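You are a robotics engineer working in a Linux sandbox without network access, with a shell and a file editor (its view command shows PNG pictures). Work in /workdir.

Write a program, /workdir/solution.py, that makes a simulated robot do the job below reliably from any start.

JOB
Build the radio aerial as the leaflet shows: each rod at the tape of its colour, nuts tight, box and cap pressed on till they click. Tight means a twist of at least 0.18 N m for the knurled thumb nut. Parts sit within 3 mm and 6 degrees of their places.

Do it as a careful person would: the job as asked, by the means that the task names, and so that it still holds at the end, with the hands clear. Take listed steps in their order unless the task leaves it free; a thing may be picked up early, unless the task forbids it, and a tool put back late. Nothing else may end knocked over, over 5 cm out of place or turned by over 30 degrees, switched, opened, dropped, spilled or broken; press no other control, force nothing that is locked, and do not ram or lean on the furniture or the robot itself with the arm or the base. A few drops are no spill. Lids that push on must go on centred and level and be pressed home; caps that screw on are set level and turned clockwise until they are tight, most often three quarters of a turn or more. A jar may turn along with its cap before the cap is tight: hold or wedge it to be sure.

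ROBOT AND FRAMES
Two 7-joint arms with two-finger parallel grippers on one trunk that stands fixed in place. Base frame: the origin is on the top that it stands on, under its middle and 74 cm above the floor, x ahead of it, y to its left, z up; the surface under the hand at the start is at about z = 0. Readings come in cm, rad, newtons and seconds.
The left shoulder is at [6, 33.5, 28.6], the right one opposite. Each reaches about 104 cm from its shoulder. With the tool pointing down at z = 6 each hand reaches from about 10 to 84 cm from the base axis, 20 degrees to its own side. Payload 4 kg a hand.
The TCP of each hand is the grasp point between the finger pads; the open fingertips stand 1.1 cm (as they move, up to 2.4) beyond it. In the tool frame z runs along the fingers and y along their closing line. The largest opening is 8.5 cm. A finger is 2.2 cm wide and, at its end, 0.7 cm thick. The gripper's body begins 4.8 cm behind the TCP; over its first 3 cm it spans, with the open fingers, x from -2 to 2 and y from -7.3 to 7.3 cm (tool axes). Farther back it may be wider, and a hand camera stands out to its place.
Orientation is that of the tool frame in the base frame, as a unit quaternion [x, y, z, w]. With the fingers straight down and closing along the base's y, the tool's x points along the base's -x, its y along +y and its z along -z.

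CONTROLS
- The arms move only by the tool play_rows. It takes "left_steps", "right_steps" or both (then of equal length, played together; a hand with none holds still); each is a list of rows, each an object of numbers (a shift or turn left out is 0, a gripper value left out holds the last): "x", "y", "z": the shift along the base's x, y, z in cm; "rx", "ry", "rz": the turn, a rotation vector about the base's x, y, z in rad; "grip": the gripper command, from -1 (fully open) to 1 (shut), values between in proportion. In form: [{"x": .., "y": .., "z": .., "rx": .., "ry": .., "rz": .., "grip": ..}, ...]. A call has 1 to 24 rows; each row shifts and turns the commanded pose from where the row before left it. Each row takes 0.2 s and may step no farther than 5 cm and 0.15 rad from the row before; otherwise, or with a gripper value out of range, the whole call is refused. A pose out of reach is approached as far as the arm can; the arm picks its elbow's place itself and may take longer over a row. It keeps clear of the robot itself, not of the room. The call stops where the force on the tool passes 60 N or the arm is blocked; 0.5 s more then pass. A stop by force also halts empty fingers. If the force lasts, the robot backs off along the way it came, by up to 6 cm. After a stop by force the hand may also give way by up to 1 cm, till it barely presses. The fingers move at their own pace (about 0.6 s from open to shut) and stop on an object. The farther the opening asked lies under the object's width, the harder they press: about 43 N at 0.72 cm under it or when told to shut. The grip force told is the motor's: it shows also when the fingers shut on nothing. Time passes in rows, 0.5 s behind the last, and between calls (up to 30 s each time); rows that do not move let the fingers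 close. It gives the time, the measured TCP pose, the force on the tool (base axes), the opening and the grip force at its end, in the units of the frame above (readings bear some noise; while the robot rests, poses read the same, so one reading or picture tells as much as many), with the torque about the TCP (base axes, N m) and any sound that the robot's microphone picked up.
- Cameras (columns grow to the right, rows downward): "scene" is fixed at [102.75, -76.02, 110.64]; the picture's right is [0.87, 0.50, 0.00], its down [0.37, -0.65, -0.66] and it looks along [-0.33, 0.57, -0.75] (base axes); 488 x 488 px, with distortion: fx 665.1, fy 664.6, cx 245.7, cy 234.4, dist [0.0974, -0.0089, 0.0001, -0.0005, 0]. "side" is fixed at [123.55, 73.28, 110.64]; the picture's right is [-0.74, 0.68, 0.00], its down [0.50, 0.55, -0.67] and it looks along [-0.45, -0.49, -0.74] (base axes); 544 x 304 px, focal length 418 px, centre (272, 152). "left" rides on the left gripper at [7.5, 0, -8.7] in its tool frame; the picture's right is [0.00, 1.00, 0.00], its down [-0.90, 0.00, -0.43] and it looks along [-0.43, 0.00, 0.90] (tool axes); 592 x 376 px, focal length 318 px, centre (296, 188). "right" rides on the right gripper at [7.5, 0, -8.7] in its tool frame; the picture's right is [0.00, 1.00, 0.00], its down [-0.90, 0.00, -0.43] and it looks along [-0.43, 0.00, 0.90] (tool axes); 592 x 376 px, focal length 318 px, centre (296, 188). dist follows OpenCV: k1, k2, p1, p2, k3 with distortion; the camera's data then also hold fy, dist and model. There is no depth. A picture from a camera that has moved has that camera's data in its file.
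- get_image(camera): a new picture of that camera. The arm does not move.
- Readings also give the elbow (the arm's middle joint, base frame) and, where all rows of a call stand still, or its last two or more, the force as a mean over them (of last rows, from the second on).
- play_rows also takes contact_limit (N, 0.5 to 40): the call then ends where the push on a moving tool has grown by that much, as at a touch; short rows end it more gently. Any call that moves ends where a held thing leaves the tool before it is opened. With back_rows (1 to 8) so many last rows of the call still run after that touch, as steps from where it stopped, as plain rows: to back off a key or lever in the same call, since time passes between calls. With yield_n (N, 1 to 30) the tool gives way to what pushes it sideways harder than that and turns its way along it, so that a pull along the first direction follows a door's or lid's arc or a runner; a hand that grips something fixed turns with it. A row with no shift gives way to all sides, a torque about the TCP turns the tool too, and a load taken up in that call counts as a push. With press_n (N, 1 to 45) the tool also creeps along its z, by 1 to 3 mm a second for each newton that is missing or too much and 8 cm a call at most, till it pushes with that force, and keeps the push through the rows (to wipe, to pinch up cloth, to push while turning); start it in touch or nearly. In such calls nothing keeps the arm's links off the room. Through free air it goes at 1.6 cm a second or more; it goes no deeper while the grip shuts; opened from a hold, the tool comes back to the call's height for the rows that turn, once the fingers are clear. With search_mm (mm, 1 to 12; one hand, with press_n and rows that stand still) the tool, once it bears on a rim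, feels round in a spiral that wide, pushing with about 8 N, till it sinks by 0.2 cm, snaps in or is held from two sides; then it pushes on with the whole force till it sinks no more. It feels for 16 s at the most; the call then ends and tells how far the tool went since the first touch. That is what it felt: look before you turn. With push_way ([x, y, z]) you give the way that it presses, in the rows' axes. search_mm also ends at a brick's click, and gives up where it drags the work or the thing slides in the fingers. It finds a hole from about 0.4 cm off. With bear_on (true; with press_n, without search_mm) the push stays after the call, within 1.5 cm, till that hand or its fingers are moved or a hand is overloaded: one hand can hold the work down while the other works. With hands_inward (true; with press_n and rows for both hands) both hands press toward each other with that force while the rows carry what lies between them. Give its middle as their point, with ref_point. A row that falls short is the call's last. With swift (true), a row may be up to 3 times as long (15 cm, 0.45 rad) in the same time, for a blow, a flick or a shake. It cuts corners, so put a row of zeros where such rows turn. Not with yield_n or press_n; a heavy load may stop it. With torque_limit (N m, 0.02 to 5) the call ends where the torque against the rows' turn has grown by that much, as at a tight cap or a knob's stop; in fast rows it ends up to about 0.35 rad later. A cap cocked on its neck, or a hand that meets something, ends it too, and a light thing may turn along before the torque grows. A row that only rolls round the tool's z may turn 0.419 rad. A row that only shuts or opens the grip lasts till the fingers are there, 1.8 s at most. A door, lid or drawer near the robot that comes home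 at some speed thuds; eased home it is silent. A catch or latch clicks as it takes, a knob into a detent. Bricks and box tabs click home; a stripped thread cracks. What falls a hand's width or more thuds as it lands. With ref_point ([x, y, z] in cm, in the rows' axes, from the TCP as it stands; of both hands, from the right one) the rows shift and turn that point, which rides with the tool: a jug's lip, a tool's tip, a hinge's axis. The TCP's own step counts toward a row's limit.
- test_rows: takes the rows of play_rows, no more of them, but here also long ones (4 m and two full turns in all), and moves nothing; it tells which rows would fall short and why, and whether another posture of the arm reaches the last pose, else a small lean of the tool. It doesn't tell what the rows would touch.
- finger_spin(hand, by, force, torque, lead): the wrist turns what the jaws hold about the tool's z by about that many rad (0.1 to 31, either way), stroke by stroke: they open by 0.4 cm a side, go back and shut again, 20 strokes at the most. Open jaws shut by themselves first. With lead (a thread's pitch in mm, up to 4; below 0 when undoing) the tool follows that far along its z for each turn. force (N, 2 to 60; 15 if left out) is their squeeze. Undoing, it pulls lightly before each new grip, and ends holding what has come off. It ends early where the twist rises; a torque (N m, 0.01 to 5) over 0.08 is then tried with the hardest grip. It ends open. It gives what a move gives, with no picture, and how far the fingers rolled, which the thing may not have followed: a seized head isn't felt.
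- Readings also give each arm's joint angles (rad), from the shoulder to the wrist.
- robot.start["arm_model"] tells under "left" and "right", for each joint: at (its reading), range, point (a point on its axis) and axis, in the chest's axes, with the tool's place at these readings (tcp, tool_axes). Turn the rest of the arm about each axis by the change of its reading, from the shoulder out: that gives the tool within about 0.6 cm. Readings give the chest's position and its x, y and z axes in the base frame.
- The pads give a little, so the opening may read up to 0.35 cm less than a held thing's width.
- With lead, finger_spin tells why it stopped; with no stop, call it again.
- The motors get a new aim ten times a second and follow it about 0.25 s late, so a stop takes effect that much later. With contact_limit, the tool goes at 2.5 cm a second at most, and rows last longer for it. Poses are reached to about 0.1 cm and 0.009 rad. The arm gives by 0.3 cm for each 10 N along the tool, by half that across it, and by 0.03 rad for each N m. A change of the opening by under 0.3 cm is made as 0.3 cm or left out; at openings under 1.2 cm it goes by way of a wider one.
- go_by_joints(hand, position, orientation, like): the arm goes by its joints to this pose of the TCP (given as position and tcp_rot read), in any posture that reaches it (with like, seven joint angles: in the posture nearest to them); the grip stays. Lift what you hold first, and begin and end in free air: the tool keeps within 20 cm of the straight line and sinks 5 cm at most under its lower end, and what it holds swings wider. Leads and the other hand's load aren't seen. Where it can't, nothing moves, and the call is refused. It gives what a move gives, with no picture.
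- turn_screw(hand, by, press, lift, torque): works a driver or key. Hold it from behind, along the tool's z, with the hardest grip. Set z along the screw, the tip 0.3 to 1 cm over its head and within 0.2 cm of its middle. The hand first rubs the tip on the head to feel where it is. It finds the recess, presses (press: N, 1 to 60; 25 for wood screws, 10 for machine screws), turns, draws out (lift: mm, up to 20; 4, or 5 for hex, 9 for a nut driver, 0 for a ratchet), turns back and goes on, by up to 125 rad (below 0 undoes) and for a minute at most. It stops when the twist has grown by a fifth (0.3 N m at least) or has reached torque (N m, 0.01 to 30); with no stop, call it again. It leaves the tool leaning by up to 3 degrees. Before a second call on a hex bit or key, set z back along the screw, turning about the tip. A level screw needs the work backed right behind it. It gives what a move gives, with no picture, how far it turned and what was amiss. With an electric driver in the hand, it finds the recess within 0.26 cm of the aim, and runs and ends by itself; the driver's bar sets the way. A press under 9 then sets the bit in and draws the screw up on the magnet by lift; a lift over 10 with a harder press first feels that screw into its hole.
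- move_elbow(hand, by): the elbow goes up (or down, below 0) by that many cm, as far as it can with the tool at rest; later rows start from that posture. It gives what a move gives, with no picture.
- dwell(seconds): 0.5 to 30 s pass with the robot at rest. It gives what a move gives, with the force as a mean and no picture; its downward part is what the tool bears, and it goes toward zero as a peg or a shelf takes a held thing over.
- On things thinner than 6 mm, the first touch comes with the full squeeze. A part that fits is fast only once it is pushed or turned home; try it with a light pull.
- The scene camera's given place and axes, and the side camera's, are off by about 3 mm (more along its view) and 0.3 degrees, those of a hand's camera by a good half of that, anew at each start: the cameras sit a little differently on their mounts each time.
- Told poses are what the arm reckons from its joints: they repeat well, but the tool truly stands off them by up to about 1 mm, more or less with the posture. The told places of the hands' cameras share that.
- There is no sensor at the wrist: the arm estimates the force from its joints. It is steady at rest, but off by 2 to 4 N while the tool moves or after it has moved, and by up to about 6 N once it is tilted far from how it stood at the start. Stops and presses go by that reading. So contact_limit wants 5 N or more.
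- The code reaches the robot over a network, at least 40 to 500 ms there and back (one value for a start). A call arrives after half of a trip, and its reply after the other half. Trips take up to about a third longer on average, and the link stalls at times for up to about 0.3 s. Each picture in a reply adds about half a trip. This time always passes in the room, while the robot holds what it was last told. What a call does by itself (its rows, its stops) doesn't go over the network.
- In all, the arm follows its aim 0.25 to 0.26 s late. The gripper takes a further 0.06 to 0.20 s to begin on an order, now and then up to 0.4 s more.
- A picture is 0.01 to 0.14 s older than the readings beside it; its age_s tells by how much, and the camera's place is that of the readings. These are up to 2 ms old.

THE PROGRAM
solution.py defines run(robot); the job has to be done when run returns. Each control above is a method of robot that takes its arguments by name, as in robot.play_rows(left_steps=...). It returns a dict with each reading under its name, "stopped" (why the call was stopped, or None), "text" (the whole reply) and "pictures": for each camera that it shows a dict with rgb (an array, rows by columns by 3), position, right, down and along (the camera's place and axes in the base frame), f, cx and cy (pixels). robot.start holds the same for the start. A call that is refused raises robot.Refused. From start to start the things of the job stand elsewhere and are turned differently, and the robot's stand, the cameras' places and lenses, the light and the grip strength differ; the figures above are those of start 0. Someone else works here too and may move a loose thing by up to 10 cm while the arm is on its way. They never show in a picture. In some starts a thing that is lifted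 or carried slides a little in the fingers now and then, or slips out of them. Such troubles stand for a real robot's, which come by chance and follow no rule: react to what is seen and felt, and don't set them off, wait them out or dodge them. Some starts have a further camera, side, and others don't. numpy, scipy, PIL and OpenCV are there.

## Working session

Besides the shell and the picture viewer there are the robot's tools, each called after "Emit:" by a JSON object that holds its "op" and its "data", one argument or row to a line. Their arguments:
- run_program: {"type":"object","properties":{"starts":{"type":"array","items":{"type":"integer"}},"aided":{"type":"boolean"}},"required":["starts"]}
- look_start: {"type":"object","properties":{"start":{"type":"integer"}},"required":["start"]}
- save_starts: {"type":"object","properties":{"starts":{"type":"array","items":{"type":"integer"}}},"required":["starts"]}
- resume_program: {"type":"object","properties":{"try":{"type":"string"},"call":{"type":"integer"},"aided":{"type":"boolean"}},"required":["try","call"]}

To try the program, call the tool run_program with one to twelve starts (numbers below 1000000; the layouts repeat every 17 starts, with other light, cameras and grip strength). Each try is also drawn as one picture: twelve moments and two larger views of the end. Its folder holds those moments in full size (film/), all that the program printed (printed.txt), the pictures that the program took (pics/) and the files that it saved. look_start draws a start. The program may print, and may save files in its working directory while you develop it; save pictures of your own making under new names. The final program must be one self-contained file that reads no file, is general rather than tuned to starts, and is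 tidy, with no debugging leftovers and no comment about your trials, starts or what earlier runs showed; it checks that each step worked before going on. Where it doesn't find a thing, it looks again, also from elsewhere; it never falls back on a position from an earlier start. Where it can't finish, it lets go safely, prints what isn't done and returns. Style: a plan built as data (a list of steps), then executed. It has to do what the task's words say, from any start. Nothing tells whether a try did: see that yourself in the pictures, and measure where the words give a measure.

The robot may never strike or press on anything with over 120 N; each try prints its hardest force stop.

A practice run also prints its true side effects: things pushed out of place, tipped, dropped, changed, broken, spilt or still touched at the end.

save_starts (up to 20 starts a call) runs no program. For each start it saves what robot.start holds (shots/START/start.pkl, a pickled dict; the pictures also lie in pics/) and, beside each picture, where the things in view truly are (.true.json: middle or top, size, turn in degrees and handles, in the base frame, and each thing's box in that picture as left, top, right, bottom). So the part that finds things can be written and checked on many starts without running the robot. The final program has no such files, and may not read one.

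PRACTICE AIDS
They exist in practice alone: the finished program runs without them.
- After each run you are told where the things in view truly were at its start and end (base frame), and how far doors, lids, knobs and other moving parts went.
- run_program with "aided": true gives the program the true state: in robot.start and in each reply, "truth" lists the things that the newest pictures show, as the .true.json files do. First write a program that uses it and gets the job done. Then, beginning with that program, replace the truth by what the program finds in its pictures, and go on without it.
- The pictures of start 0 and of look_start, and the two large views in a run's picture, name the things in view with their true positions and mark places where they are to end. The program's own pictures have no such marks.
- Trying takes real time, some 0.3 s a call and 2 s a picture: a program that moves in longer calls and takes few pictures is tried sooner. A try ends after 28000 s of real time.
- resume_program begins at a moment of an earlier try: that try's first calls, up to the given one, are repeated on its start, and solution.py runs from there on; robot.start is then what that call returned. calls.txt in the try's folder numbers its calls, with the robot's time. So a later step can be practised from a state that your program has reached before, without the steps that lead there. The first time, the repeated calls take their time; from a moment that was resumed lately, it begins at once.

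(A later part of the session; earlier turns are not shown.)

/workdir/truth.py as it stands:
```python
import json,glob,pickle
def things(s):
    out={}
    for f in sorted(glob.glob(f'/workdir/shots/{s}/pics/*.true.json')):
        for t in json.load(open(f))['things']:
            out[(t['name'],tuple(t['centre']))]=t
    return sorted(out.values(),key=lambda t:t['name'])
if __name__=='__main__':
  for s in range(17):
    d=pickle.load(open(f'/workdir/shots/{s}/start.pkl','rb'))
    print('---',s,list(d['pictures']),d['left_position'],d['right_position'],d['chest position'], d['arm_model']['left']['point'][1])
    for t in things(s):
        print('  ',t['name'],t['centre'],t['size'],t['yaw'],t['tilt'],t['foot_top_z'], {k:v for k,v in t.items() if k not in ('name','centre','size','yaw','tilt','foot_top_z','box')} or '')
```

View /workdir/view/all_a.png

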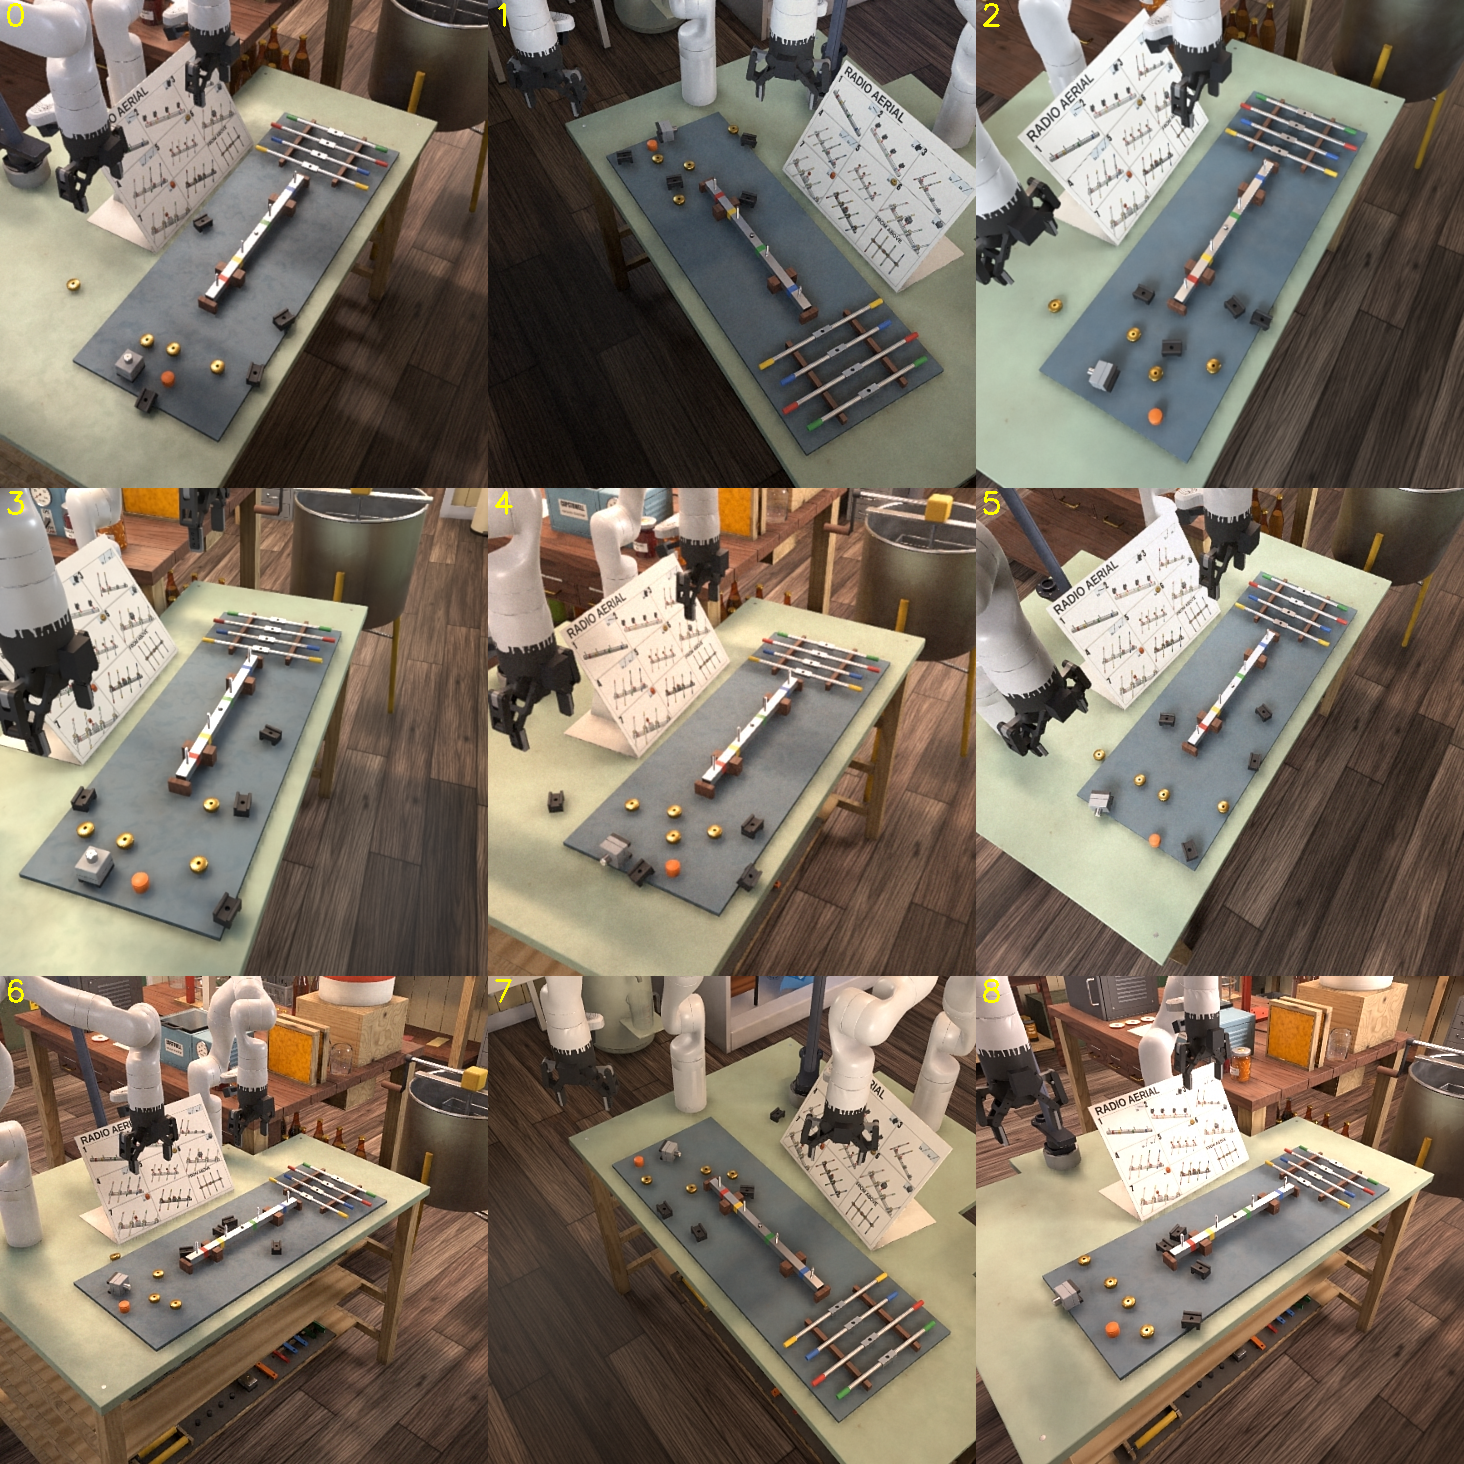

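View /workdir/view/all_b.png

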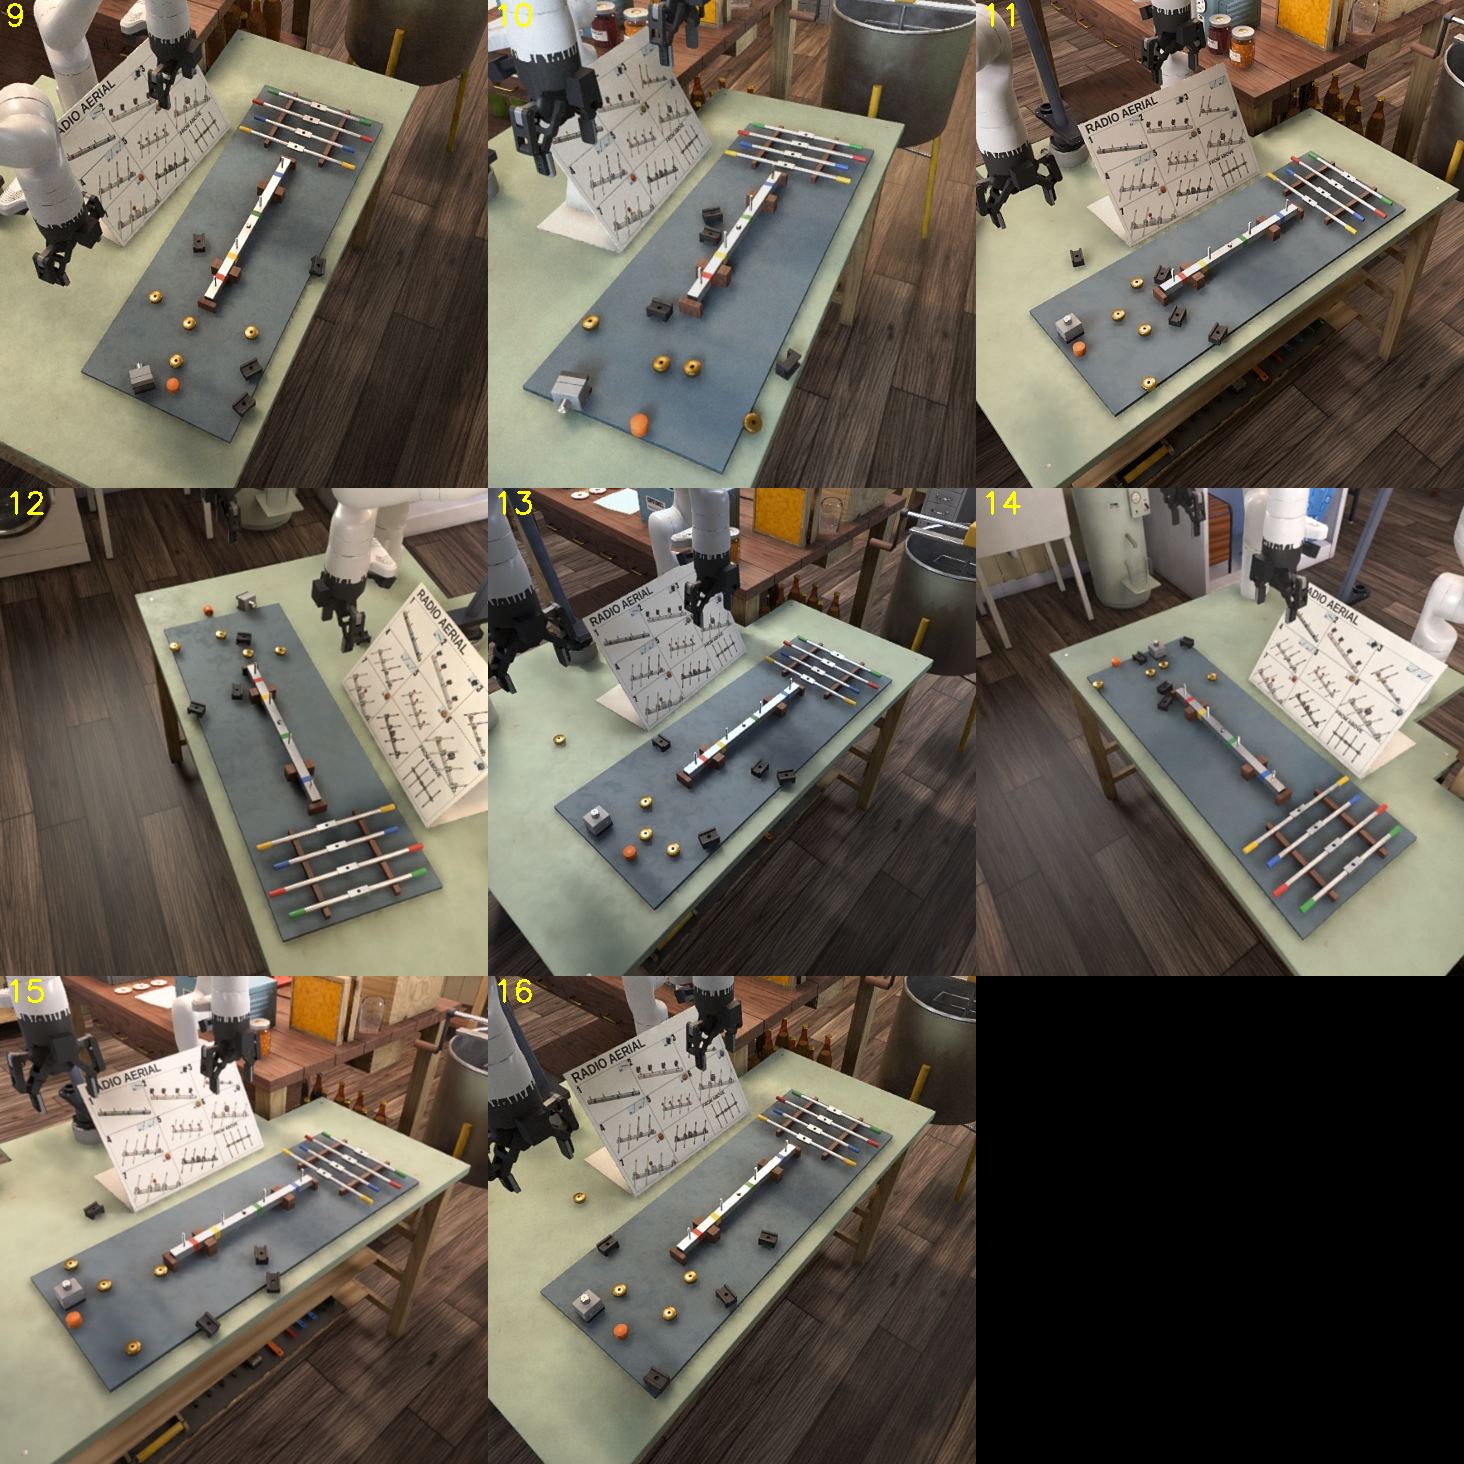

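```bash
cd /workdir; cat > solution.py <<'E'
import numpy as np, cv2, os, sys, json
from scipy.spatial.transform import Rotation as Rot

def run(robot):
    print(os.getcwd(), os.listdir('.'), os.path.exists('/workdir/truth.py'), sys.version, os.cpu_count())
    print([a for a in dir(robot) if not a.startswith('_')])
    st={'r':robot.start}
    print(json.dumps(robot.start.get('truth'))[:3000])
    def pose(h):
        r=st['r']; return np.array(r[h+'_position']),Rot.from_quat(r[h+'_tcp_rot'])
    def move(h,p,R,**kw):
        p0,R0=pose(h); d=np.array(p)-p0; w=(R*R0.inv()).as_rotvec()
        n=int(max(np.ceil(np.linalg.norm(d)/4),np.ceil(np.linalg.norm(w)/0.14),1))
        rows=[dict(zip(['x','y','z','rx','ry','rz'],map(float,np.r_[d,w]/n)))]*n
        for i in range(0,n,24):
            st['r']=robot.play_rows(**{h+'_steps':rows[i:i+24]},**kw)
        print(st['r']['text']); print(list(st['r'].keys()), list(st['r']['pictures']))
    def down(yaw,pitch=0): return Rot.from_euler('z',yaw,degrees=True)*Rot.from_euler('y',pitch,degrees=True)*Rot.from_quat([0,1,0,0])
    move('left',[55,20,32],down(0))
    move('left',[55,20,32],down(90))
    move('left',[52,20,25],down(178,-35))
    r=robot.get_image(camera='left'); print(r['text'],list(r.keys()))
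    move('left',[44,26,22],down(178,-35))
    robot.get_image(camera='left')
    move('left',[44,8,22],down(178,-35))
    robot.get_image(camera='left')
    move('left',[46,8,15],down(178,-35))
    robot.get_image(camera='left')
    move('left',[46,24,15],down(178,-35))
    robot.get_image(camera='left')
    move('right',[55,-27,12],down(0))
    robot.get_image(camera='right')
E
```

```text
(no output)
```

Emit:
{"op": "run_program", "data": {
  "starts": [0],
  "aided": true
}}

```text
start 0: the program ran to its end; ended at 23 s after 14 calls; force stops 0; side effects: none; picture: runs/002_start0/film.png
truly, at the start (base frame, cm): rod saddle middle [72.6, -8.0, 2.0], turned -23.0 degrees; red-tipped rod middle [58.0, 43.0, 2.6], turned 90.0 degrees; rod saddle middle [59.2, -35.3, 1.6], turned -174.0 degrees; yellow-tipped rod middle [58.0, 33.4, 2.6], turned 90.0 degrees; rod saddle middle [73.6, -21.3, 2.0], turned 15.0 degrees; green-tipped rod middle [58.0, 47.8, 2.6], turned 90.0 degrees; rod saddle middle [45.1, 5.9, 2.0], turned -22.0 degrees; blue-tipped rod middle [58.0, 38.2, 2.6], turned 90.0 degrees; knurled thumb nut middle [66.8, -23.4, 1.6], turned 2.0 degrees; knurled thumb nut middle [57.6, -24.3, 1.6], turned 46.0 degrees; knurled thumb nut middle [52.2, -25.2, 1.6], turned -89.0 degrees; knurled thumb nut middle [30.8, -21.2, 0.7], turned -47.0 degrees; feed box middle [53.0, -31.5, 3.4], turned 90.0 degrees; weather cap middle [60.3, -30.0, 1.9], turned -145.0 degrees; aerial leaflet middle [31.1, 15.6, 13.3], turned 89.0 degrees; aerial boom middle [58.0, 8.0, 5.3], turned 90.0 degrees
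truly, at the end (base frame, cm): rod saddle middle [72.6, -8.0, 2.0], turned -23.0 degrees; red-tipped rod middle [58.0, 43.0, 2.6], turned 90.0 degrees; rod saddle middle [59.2, -35.3, 1.6], turned -174.0 degrees; yellow-tipped rod middle [58.0, 33.4, 2.6], turned 90.0 degrees; rod saddle middle [73.6, -21.3, 2.0], turned 15.0 degrees; green-tipped rod middle [58.0, 47.8, 2.6], turned 90.0 degrees; rod saddle middle [45.1, 5.9, 2.0], turned -22.0 degrees; blue-tipped rod middle [58.0, 38.2, 2.6], turned 90.0 degrees; knurled thumb nut middle [66.8, -23.4, 1.6], turned 2.0 degrees; knurled thumb nut middle [57.6, -24.3, 1.6], turned 46.0 degrees; knurled thumb nut middle [52.2, -25.2, 1.6], turned -89.0 degrees; knurled thumb nut middle [30.8, -21.2, 0.7], turned -47.0 degrees; feed box middle [53.0, -31.5, 3.4], turned 90.0 degrees; weather cap middle [60.3, -30.0, 1.9], turned -145.0 degrees; aerial leaflet middle [31.1, 15.6, 13.3], turned 89.0 degrees; aerial boom middle [58.0, 8.0, 5.3], turned 90.0 degrees
 'chest axes', 'truth', 'pictures'] []
time: 19.1
left_position: [46.03, 23.95, 14.92]
left_tcp_rot: [0.953, -0.017, -0.302, -0.006]
left_contact_force: [0.7, 1.1, 2.1]
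left_torque: [0.32, -0.23, 0.02]
left_gripper_width: 8.52
left_gripper_force: 0.1
left_joint angles: [0.035, 0.871, -0.258, 1.251, 0.066, 1.641, -0.244]
left_elbow: [38.1, 32.4, 55.81]
right_position: [41.92, -18.92, 31.92]
right_tcp_rot: [0.001, 1.0, 0.0, 0.0]
right_contact_force: [-0.3, 0.0, 0.2]
right_torque: [0.02, -0.06, -0.01]
right_gripper_width: 8.52
right_gripper_force: 0.1
right_joint angles: [-0.269, 0.284, -0.838, 1.587, 0.215, 1.367, 2.546]
right_elbow: [16.7, -36.7, 69.1]
left joints allow a turn about the tool's z of: [4.014, -3.665]
chest position: [-0.01, 0.01, 28.58]
chest axes: [[1.0, 0.0, 0.0], [0.0, 1.0, 0.0], [0.0, 0.0, 1.0]]
['stopped', 'text', 'time', 'left_position', 'left_tcp_rot', 'left_contact_force', 'left_torque', 'left_gripper_width', 'left_gripper_force', 'left_joint angles', 'left_elbow', 'right_position', 'right_tcp_rot', 'right_contact_force', 'right_torque', 'right_gripper_width', 'right_gripper_force', 'right_joint angles', 'right_elbow', "left joints allow a turn about the tool's z of", 'chest position', 'chest axes', 'truth', 'pictures'] []
time: 21.9
left_position: [46.04, 23.95, 14.95]
left_tcp_rot: [0.954, -0.018, -0.301, -0.006]
left_contact_force: [0.6, 1.1, 2.2]
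left_torque: [0.32, -0.25, 0.01]
left_gripper_width: 8.52
left_gripper_force: 0.0
left_joint angles: [0.035, 0.871, -0.258, 1.251, 0.066, 1.641, -0.244]
left_elbow: [38.1, 32.4, 55.81]
right_position: [55.02, -26.99, 11.97]
right_tcp_rot: [0.001, 1.0, 0.001, -0.001]
right_contact_force: [-1.7, -1.0, 1.4]
right_torque: [0.07, -0.07, -0.07]
right_gripper_width: 8.52
right_gripper_force: 0.1
right_joint angles: [-0.271, 0.737, -0.648, 1.595, 0.504, 0.986, 2.602]
right_elbow: [32.79, -41.1, 60.0]
right joints allow a turn about the tool's z of: [6.283, -0.873]
chest position: [-0.01, 0.01, 28.58]
chest axes: [[1.0, 0.0, 0.0], [0.0, 1.0, 0.0], [0.0, 0.0, 1.0]]
['stopped', 'text', 'time', 'left_position', 'left_tcp_rot', 'left_contact_force', 'left_torque', 'left_gripper_width', 'left_gripper_force', 'left_joint angles', 'left_elbow', 'right_position', 'right_tcp_rot', 'right_contact_force', 'right_torque', 'right_gripper_width', 'right_gripper_force', 'right_joint angles', 'right_elbow', "right joints allow a turn about the tool's z of", 'chest position', 'chest axes', 'truth', 'pictures'] []
```

```bash
cd /workdir; ls -R runs | head -60; head -c 5000 runs/002_start0/printed.txt; cat runs/002_start0/calls.txt | cut -c1-200
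```

```text
runs:
002_start0

runs/002_start0:
calls.txt
film
film.png
pics
printed.txt
solution.py

runs/002_start0/film:
00_0s.png
01_0s.png
02_8s.png
03_8s.png
04_8s.png
05_14s.png
06_14s.png
07_19s.png
08_19s.png
09_19s.png
10_23s.png
11_23s.png

runs/002_start0/pics:
000_left.json
000_left.png
000_right.json
000_right.png
000_scene.json
000_scene.png
000_side.json
000_side.png
005_left.json
005_left.png
007_left.json
007_left.png
010_left.json
010_left.png
012_left.json
012_left.png
015_left.json
015_left.png
017_right.json
017_right.png
/workdir/runs/002_start0 ['.link', 'solution.py', 'printed.txt', 'pics'] True 3.13.15 (main, Aug  5 2026, 12:25:43) [GCC 15.3.0] 2
['Refused', 'start']
[{"name": "rod saddle", "centre": [72.6, -8.0, 2.0], "size": [2.6, 3.6, 2.2], "yaw": -23.0, "tilt": 0, "foot_top_z": [0.9, 3.1]}, {"name": "red-tipped rod", "centre": [58.0, 43.0, 2.6], "size": [1.4, 31.4, 1.1], "yaw": 90.0, "tilt": 15, "foot_top_z": [1.9, 3.3]}, {"name": "rod saddle", "centre": [59.2, -35.3, 1.6], "size": [2.6, 3.6, 2.2], "yaw": -174.0, "tilt": 17, "foot_top_z": [0.0, 3.2]}, {"name": "yellow-tipped rod", "centre": [58.0, 33.4, 2.6], "size": [1.4, 29.4, 1.1], "yaw": 90.0, "tilt": 15, "foot_top_z": [1.9, 3.3]}, {"name": "rod saddle", "centre": [73.6, -21.3, 2.0], "size": [2.6, 3.6, 2.2], "yaw": 15.0, "tilt": 0, "foot_top_z": [0.9, 3.1]}, {"name": "green-tipped rod", "centre": [58.0, 47.8, 2.6], "size": [1.4, 27.4, 1.1], "yaw": 90.0, "tilt": 15, "foot_top_z": [1.9, 3.3]}, {"name": "rod saddle", "centre": [45.1, 5.9, 2.0], "size": [2.6, 3.6, 2.2], "yaw": -22.0, "tilt": 0, "foot_top_z": [0.9, 3.1]}, {"name": "blue-tipped rod", "centre": [58.0, 38.2, 2.6], "size": [1.4, 26.0, 1.1], "yaw": 90.0, "tilt": 15, "foot_top_z": [1.9, 3.3]}, {"name": "knurled thumb nut", "centre":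 [66.8, -23.4, 1.6], "size": [2.7, 2.7, 1.4], "yaw": 2.0, "tilt": 0, "foot_top_z": [0.9, 2.3]}, {"name": "knurled thumb nut", "centre": [57.6, -24.3, 1.6], "size": [2.7, 2.7, 1.4], "yaw": 46.0, "tilt": 0, "foot_top_z": [0.9, 2.3]}, {"name": "knurled thumb nut", "centre": [52.2, -25.2, 1.6], "size": [2.7, 2.7, 1.4], "yaw": -89.0, "tilt": 0, "foot_top_z": [0.9, 2.3]}, {"name": "knurled thumb nut", "centre": [30.8, -21.2, 0.7], "size": [2.7, 2.7, 1.4], "yaw": -47.0, "tilt": 0, "foot_top_z": [0.0, 1.4]}, {"name": "feed box", "centre": [53.0, -31.5, 3.4], "size": [4.0, 3.6, 5.0], "yaw": 90.0, "tilt": 0, "foot_top_z": [0.9, 5.9]}, {"name": "weather cap", "centre": [60.3, -30.0, 1.9], "size": [2.4, 2.4, 1.9], "yaw": -145.0, "tilt": 0, "foot_top_z": [0.9, 2.8]}, {"name": "aerial leaflet", "centre": [31.1, 15.6, 13.3], "size": [42.0, 19.3, 26.5], "yaw": 89.0, "tilt": 0, "foot_top_z": [0.0, 26.5]}, {"name": "aerial boom", "centre": [58.0, 8.0, 5.3], "size": [40.0, 2.0, 5.6], "yaw": 90.0, "tilt": 0, "foot_top_z": [2.5, 8.1]}]
time: 1.7
left_position: [54.99, 19.95, 31.97]
left_tcp_rot: [0.001, 1.0, -0.001, -0.001]
left_contact_force: [1.7, 0.3, 0.5]
left_torque: [0.15, 0.26, -0.09]
left_gripper_width: 8.52
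left_gripper_force: 0.1
left_joint angles: [-0.105, 0.565, -0.682, 1.168, 0.344, 1.52, 2.628]
left_elbow: [28.0, 35.99, 64.29]
right_position: [41.93, -18.92, 31.93]
right_tcp_rot: [0.001, 1.0, 0.0, 0.001]
right_contact_force: [0.0, 0.0, 0.0]
right_torque: [0.0, 0.02, 0.01]
right_gripper_width: 8.52
right_gripper_force: 0.0
right_joint angles: [-0.269, 0.284, -0.838, 1.587, 0.215, 1.365, 2.546]
right_elbow: [16.7, -36.7, 69.1]
left joints allow a turn about the tool's z of: [0.873, -6.283]
chest position: [-0.01, 0.01, 28.58]
chest axes: [[1.0, 0.0, 0.0], [0.0, 1.0, 0.0], [0.0, 0.0, 1.0]]
['stopped', 'text', 'time', 'left_position', 'left_tcp_rot', 'left_contact_force', 'left_torque', 'left_gripper_width', 'left_gripper_force', 'left_joint angles', 'left_elbow', 'right_position', 'right_tcp_rot', 'right_contact_force', 'right_torque', 'right_gripper_width', 'right_gripper_force', 'right_joint angles', 'right_elbow', "left joints allow a turn about the tool's z of", 'chest position', 'chest axes', 'truth', 'pictures'] []
time: 4.9
left_position: [54.96, 19.97, 32.0]
left_tcp_rot: [0.709, -0.705, -0.002, 0.0]
left_contact_force: [1.3, 1.2, 0.6]
left_torque: [-0.16, 0.13, -0.19]
left_gripper_width: 8.52
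left_gripper_force: 0.1
left_joint angles: [0.077, 0.504, -0.325, 1.175, 0.157, 1.491, 1.189]
left_elbow: [26.19, 32.0, 65.5]
right_position: [41.92, -18.92, 31.92]
right_tcp_rot: [0.001, 1.0, 0.0, 0.0]
right_contact_force: [-0.1, 0.2, -0.1]
right_torque: [-0.03, -0.02, 0.01]
right_gripper_width: 8.52
right_gripper_force: 0.0
right_joint angles: [-0.269, 0.284, -0.838, 1.587, 0.215, 1.367, 2.546]
right_elbow: [16.7, -36.7, 69.1]
left joints allow a turn about the tool's z of: [2.443, -5.061]
chest position: [-0.01, 0.01, 28.58]
chest axes: [[1.0, 0.0, 0.0], [0.0, 1.0, 0.0], [0.0, 0.0, 1.0]]
['stopped', 'text', 'time', 'left_position', 'left_tcp_rot', 'left_contact_force', 'left_torque', 'left_gripper_width', 'left_gripper_force', 'left_joint angles', 'left_elbow', 'right_position', 'right_tcp_rot', 'right_contact_force', 'right_torque', 'right_gripper_width', 'right_gripper_force', 'right_joint angles', 'right_elbow', "left joints allow a turn about the tool's z of", 'chest position', 'chest axes', 'truth', 'pictures'] []
time: 8.3
left_position: [52.14, 19.99, 25.38]
left_tcp_rot: [0.956, -0.042, -0.289, -0.005]
left_contact_force: [2.8, 0.9, 1.8]
left_torque: [0.13, 0.3, -0.06]
left_gripper_width: 8.52
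left_gripper_force: 0.1
left_joint angles: [0.127, 0.939, -0.279, 0.737, 0.068, 2.054, -01 1.7 s play_rows
2 4.9 s play_rows
3 8.3 s play_rows
4 8.7 s get_image
5 10.4 s play_rows
6 10.8 s get_image
7 13.5 s play_rows
8 13.9 s get_image
9 16.0 s play_rows
10 16.4 s get_image
11 19.1 s play_rows
12 19.5 s get_image
13 21.9 s play_rows
14 22.2 s get_image
```

```bash
cd /workdir; cat > mont.py <<'E'
import sys,cv2,numpy as np
# usage: mont.py out scale cols files...
out,sc,cols=sys.argv[1],float(sys.argv[2]),int(sys.argv[3])
ims=[]
for f in sys.argv[4:]:
    im=cv2.imread(f); im=cv2.resize(im,None,fx=sc,fy=sc,interpolation=cv2.INTER_CUBIC if sc>1 else cv2.INTER_AREA)
    cv2.putText(im,f.split('/')[-1][:-4],(5,18),0,0.6,(0,255,255),2); ims.append(im)
H=max(i.shape[0] for i in ims);W=max(i.shape[1] for i in ims)
ims=[cv2.copyMakeBorder(i,0,H-i.shape[0],0,W-i.shape[1],0) for i in ims]
while len(ims)%cols: ims.append(ims[0]*0)
cv2.imwrite(out,np.vstack([np.hstack(ims[i:i+cols]) for i in range(0,len(ims),cols)]))
E
P=runs/002_start0/pics; python3 mont.py view/a.png 1.6 2 $P/005_left.png $P/007_left.png $P/010_left.png $P/012_left.png $P/015_left.png $P/017_right.png
```

```text
(no output)
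```

View /workdir/view/a.png

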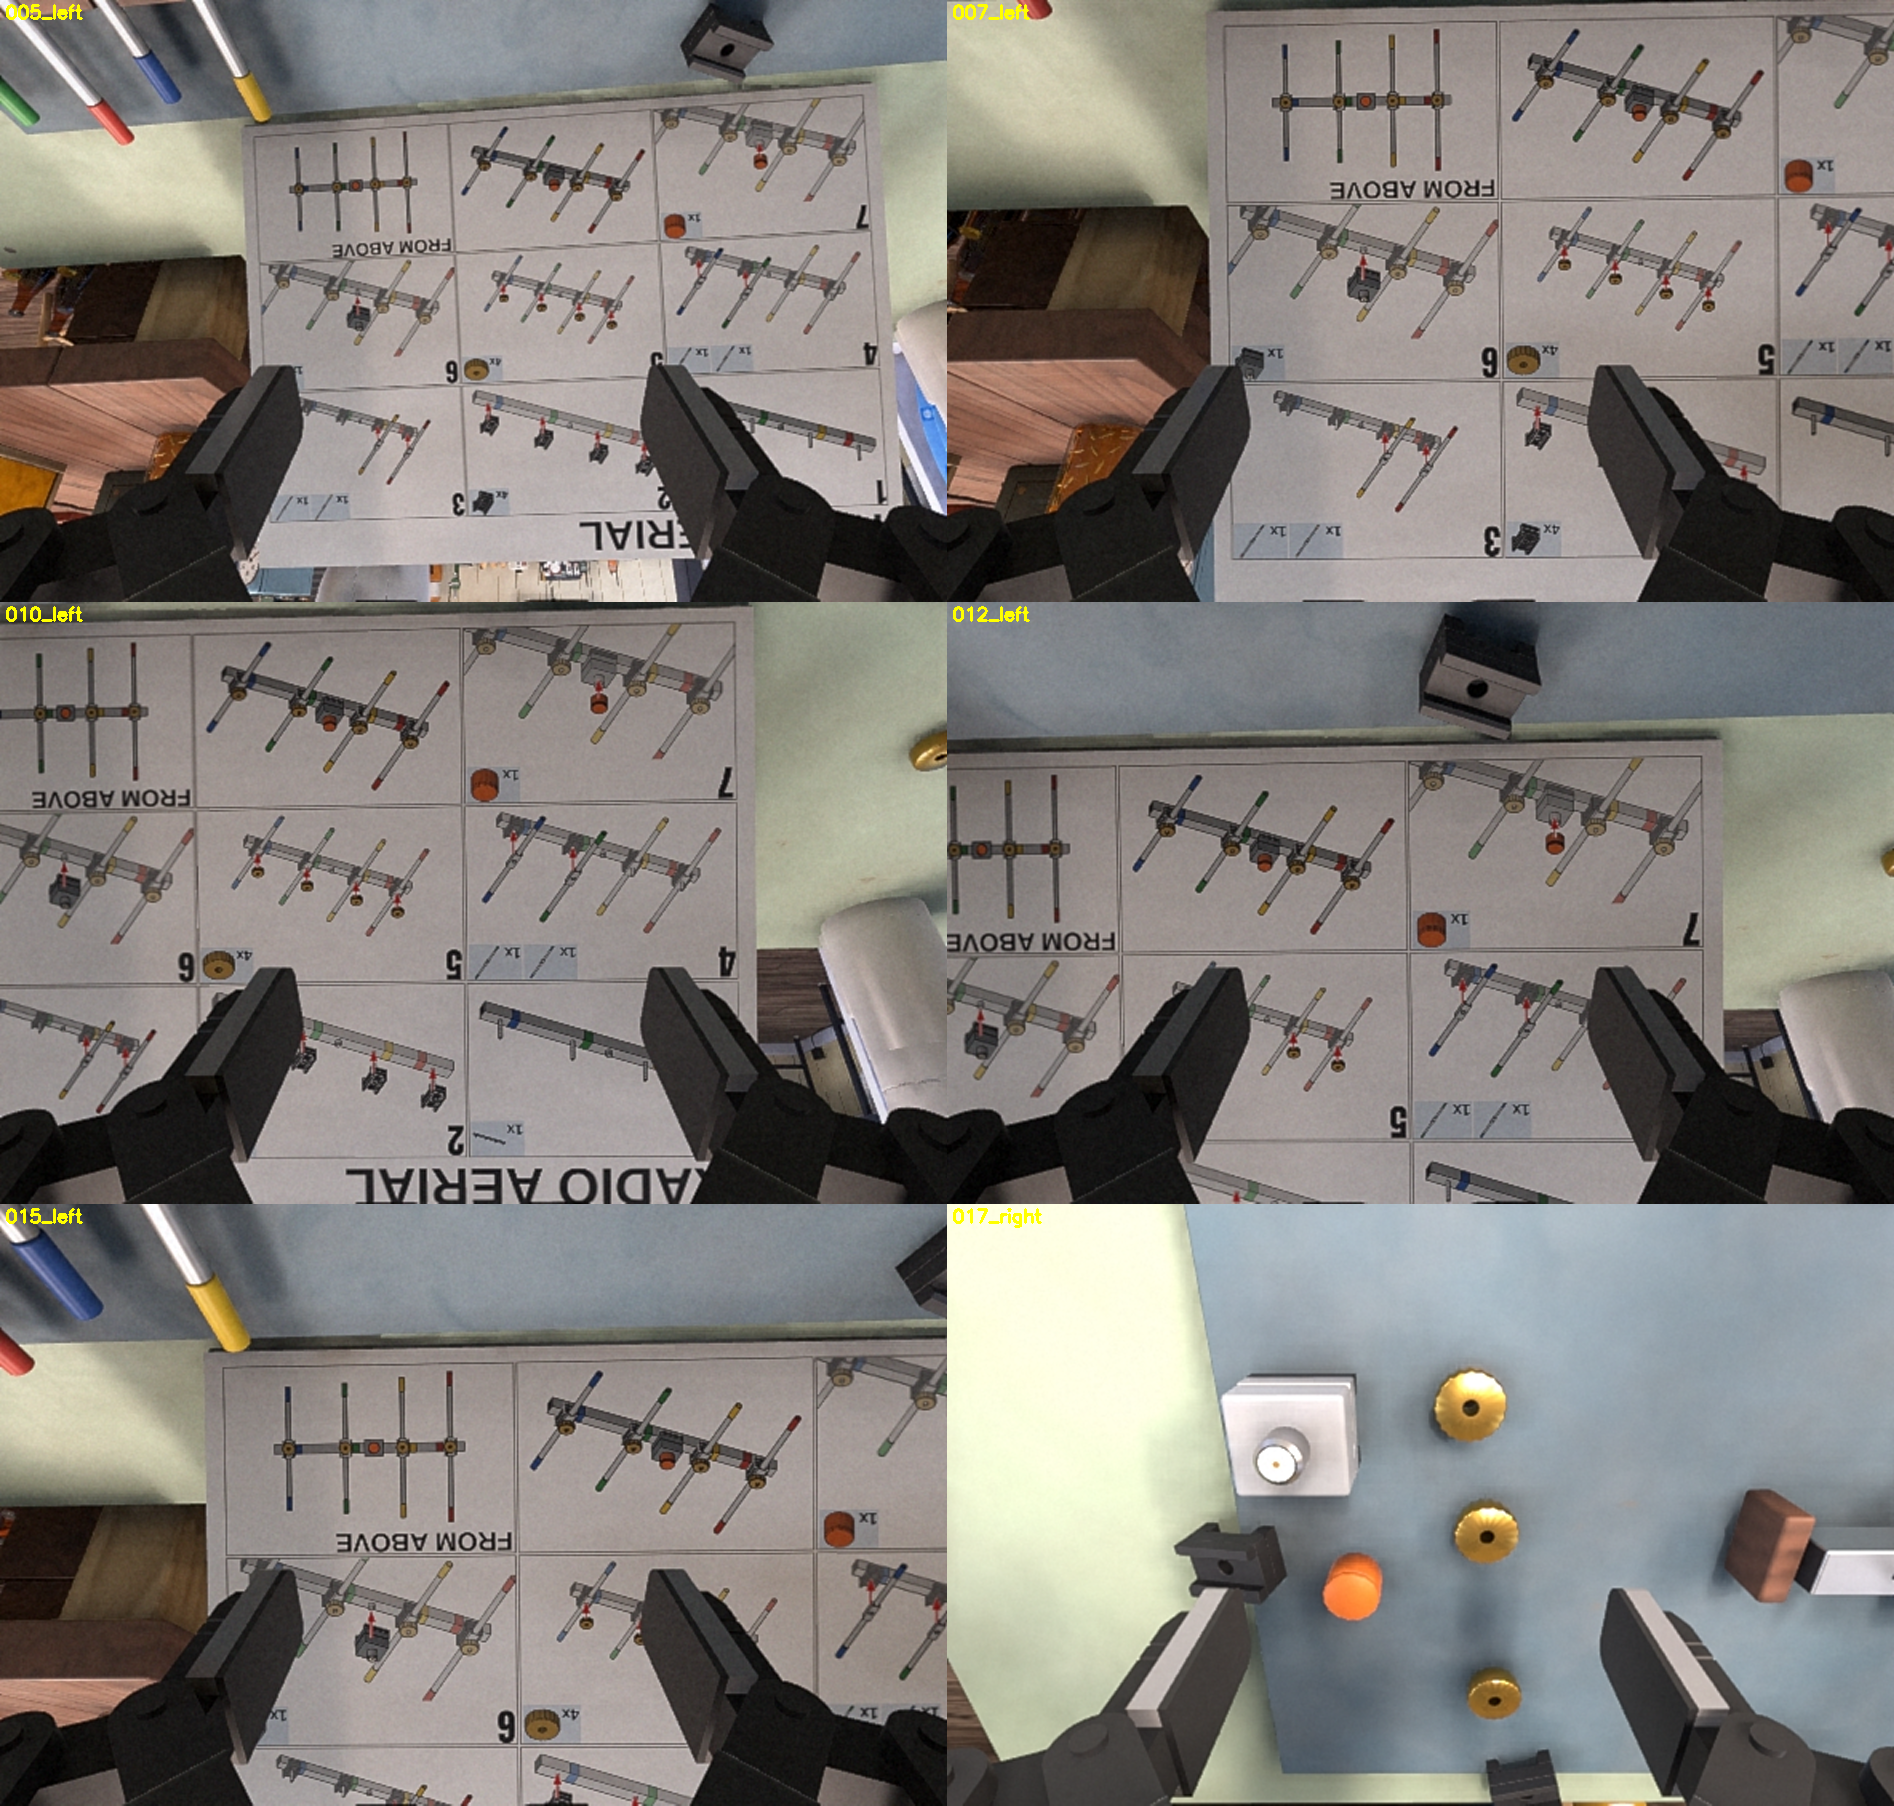

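```bash
cd /workdir; cat > dev.py <<'E'
import numpy as np, cv2, os, sys, json, pickle
from scipy.spatial.transform import Rotation as Rot
def down(yaw,pitch=0,roll=0): return Rot.from_euler('z',yaw,degrees=True)*Rot.from_euler('y',pitch,degrees=True)*Rot.from_euler('x',roll,degrees=True)*Rot.from_quat([0,1,0,0])
class D:
    def __init__(s,robot): s.robot=robot; s.r=robot.start; s.n=0
    def pose(s,h): return np.array(s.r[h+'_position']),Rot.from_quat(s.r[h+'_tcp_rot'])
    def rep(s,h,tag=''):
        r=s.r; print(tag,'t',r['time'],r[h+'_position'],r[h+'_tcp_rot'],'F',r[h+'_contact_force'],'T',r[h+'_torque'],'w',r[h+'_gripper_width'],r[h+'_gripper_force'],'q',r[h+'_joint angles'],'STOP' if r['stopped'] else '',r['stopped'] or '')
        known=('time','left_','right_','chest','left joints','right joints')
        ex=[l for l in r['text'].split('\n') if not l.startswith(known)]
        if ex: print('    ',ex)
    def move(s,h,p,R=None,step=4,grip=None,tag='',**kw):
        p0,R0=s.pose(h); R=R0 if R is None else R; d=np.array(p)-p0; w=(R*R0.inv()).as_rotvec()
        n=int(max(np.ceil(np.linalg.norm(d)/step),np.ceil(np.linalg.norm(w)/0.14),1))
        row=dict(zip(['x','y','z','rx','ry','rz'],map(float,np.r_[d,w]/n)))
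        if grip is not None: row['grip']=grip
        rows=[row]*n
        for i in range(0,n,24):
            s.r=s.robot.play_rows(**{h+'_steps':rows[i:i+24]},**kw)
            if s.r['stopped']: break
        s.rep(h,'move '+tag)
    def grip(s,h,g):
        s.r=s.robot.play_rows(**{h+'_steps':[{'grip':g}]}); s.rep(h,'grip')
    def call(s,h,name,**kw):
        s.r=getattr(s.robot,name)(**kw); s.rep(h,name)
    def shot(s,cam,name):
        r=s.robot.get_image(camera=cam); s.r=r
        d={k:v for k,v in r.items() if k!='pictures'}; d['pic']=r['pictures'][cam]
        pickle.dump(d,open(f'{name}.pkl','wb')); cv2.imwrite(f'{name}.png',d['pic']['rgb'][:,:,::-1]); return d
    def aim(s,h,target,dist,yaw,pitch,v=0.0):
        R=down(yaw,pitch); ray=np.array([-0.43,0,0.9])+v*np.array([-0.9,0,-0.43]); ray/=np.linalg.norm(ray)
        pt=np.array([7.5,0,-8.7])+dist*ray
        s.move(h,np.array(target)-R.apply(pt),R)
E
cat > solution.py <<'E'
import sys; sys.path.insert(0,'/workdir')
from dev import *
def run(robot):
    d=D(robot)
    # right: saddle at (72.6,-8), box, nut, cap ; left: studs, pin, rod block
    for name,t in [('sad',[72.6,-8,2.0]),('box',[53,-31.5,3.4]),('nut',[66.8,-23.4,1.6])]:
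        for i,(yaw,pitch) in enumerate([(0,0),(0,25),(60,0),(120,0)]):
            p,_=d.pose('right'); d.move('right',[p[0],p[1],16])
            d.aim('right',t,15.5 if name=='box' else 14,yaw,pitch,v=0.05); d.shot('right',f'{name}{i}')
    p,_=d.pose('right'); d.move('right',[p[0],p[1],20]); d.move('right',[45,-35,25],down(0))
    d.move('left',[55,14,32])
    for name,t in [('pin',[58,5.5,5]),('stud',[58,24.5,6.5]),('rod',[58,38.2,2.6])]:
        for i,(yaw,pitch) in enumerate([(0,0),(0,25),(90,0),(180,-25)]):
            p,_=d.pose('left'); d.move('left',[p[0],p[1],18])
            d.aim('left',t,15,yaw,pitch,v=0.05); d.shot('left',f'{name}{i}')
        d.move('left',[58,t[1],18],down(90))
E
```

```text
(no output)
```

Emit:
{"op": "run_program", "data": {
  "starts": [0],
  "aided": true
}}

```text
start 0: the program crashed; ended at 6 s after 3 calls; force stops 0; side effects: none; picture: runs/003_start0/film.png
truly, at the start (base frame, cm): rod saddle middle [72.6, -8.0, 2.0], turned -23.0 degrees; red-tipped rod middle [58.0, 43.0, 2.6], turned 90.0 degrees; rod saddle middle [59.2, -35.3, 1.6], turned -174.0 degrees; yellow-tipped rod middle [58.0, 33.4, 2.6], turned 90.0 degrees; rod saddle middle [73.6, -21.3, 2.0], turned 15.0 degrees; green-tipped rod middle [58.0, 47.8, 2.6], turned 90.0 degrees; rod saddle middle [45.1, 5.9, 2.0], turned -22.0 degrees; blue-tipped rod middle [58.0, 38.2, 2.6], turned 90.0 degrees; knurled thumb nut middle [66.8, -23.4, 1.6], turned 2.0 degrees; knurled thumb nut middle [57.6, -24.3, 1.6], turned 46.0 degrees; knurled thumb nut middle [52.2, -25.2, 1.6], turned -89.0 degrees; knurled thumb nut middle [30.8, -21.2, 0.7], turned -47.0 degrees; feed box middle [53.0, -31.5, 3.4], turned 90.0 degrees; weather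 cap middle [60.3, -30.0, 1.9], turned -145.0 degrees; aerial leaflet middle [31.1, 15.6, 13.3], turned 89.0 degrees; aerial boom middle [58.0, 8.0, 5.3], turned 90.0 degrees
truly, at the end (base frame, cm): rod saddle middle [72.6, -8.0, 2.0], turned -23.0 degrees; red-tipped rod middle [58.0, 43.0, 2.6], turned 90.0 degrees; rod saddle middle [59.2, -35.3, 1.6], turned -174.0 degrees; yellow-tipped rod middle [58.0, 33.4, 2.6], turned 90.0 degrees; rod saddle middle [73.6, -21.3, 2.0], turned 15.0 degrees; green-tipped rod middle [58.0, 47.8, 2.6], turned 90.0 degrees; rod saddle middle [45.1, 5.9, 2.0], turned -22.0 degrees; blue-tipped rod middle [58.0, 38.2, 2.6], turned 90.0 degrees; knurled thumb nut middle [66.8, -23.4, 1.6], turned 2.0 degrees; knurled thumb nut middle [57.6, -24.3, 1.6], turned 46.0 degrees; knurled thumb nut middle [52.2, -25.2, 1.6], turned -89.0 degrees; knurled thumb nut middle [30.8, -21.2, 0.7], turned -47.0 degrees; feed box middle [53.0, -31.5, 3.4], turned 90.0 degrees; weather cap middle [60.3, -30.0, 1.9], turned -145.0 degrees; aerial boom middle [58.0, 8.0, 5.3], turned 90.0 degrees; aerial board middle [58.0, 8.0, 2.1], turned 90.0 degrees
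move  t 1.6 [41.89, -18.9, 16.01] [0.001, 1.0, 0.0, 0.0] F [0.0, 0.0, 1.1] T [-0.1, -0.24, -0.02] w 8.52 0.1 q [-0.162, 0.476, -0.738, 1.913, 0.403, 0.904, 2.367]  
move  t 4.9 [73.51, -8.03, 5.64] [0.001, 1.0, 0.0, 0.001] F [-2.0, 0.2, 0.8] T [0.03, -0.38, 0.11] w 8.52 0.1 q [0.278, 1.346, -0.562, 0.339, 0.548, 1.504, 2.684]  
Traceback (most recent call last):
  File "solution.py", line 8, in run
    p,_=d.pose('right'); d.move('right',[p[0],p[1],16])
        ~~~~~~^^^^^^^^^
  File "/workdir/dev.py", line 6, in pose
    def pose(s,h): return np.array(s.r[h+'_position']),Rot.from_quat(s.r[h+'_tcp_rot'])
                                   ~~~^^^^^^^^^^^^^^^
KeyError: 'right_position'
```

```bash
cd /workdir; python3 - <<'E'
s=open('dev.py').read()
s=s.replace("""r=s.robot.get_image(camera=cam); s.r=r
        d={k:v for k,v in r.items() if k!='pictures'};""","""r=s.robot.get_image(camera=cam)
        d={k:v for k,v in {**s.r,**r}.items() if k!='pictures'};""")
open('dev.py','w').write(s)
E
```

```text
(no output)
```

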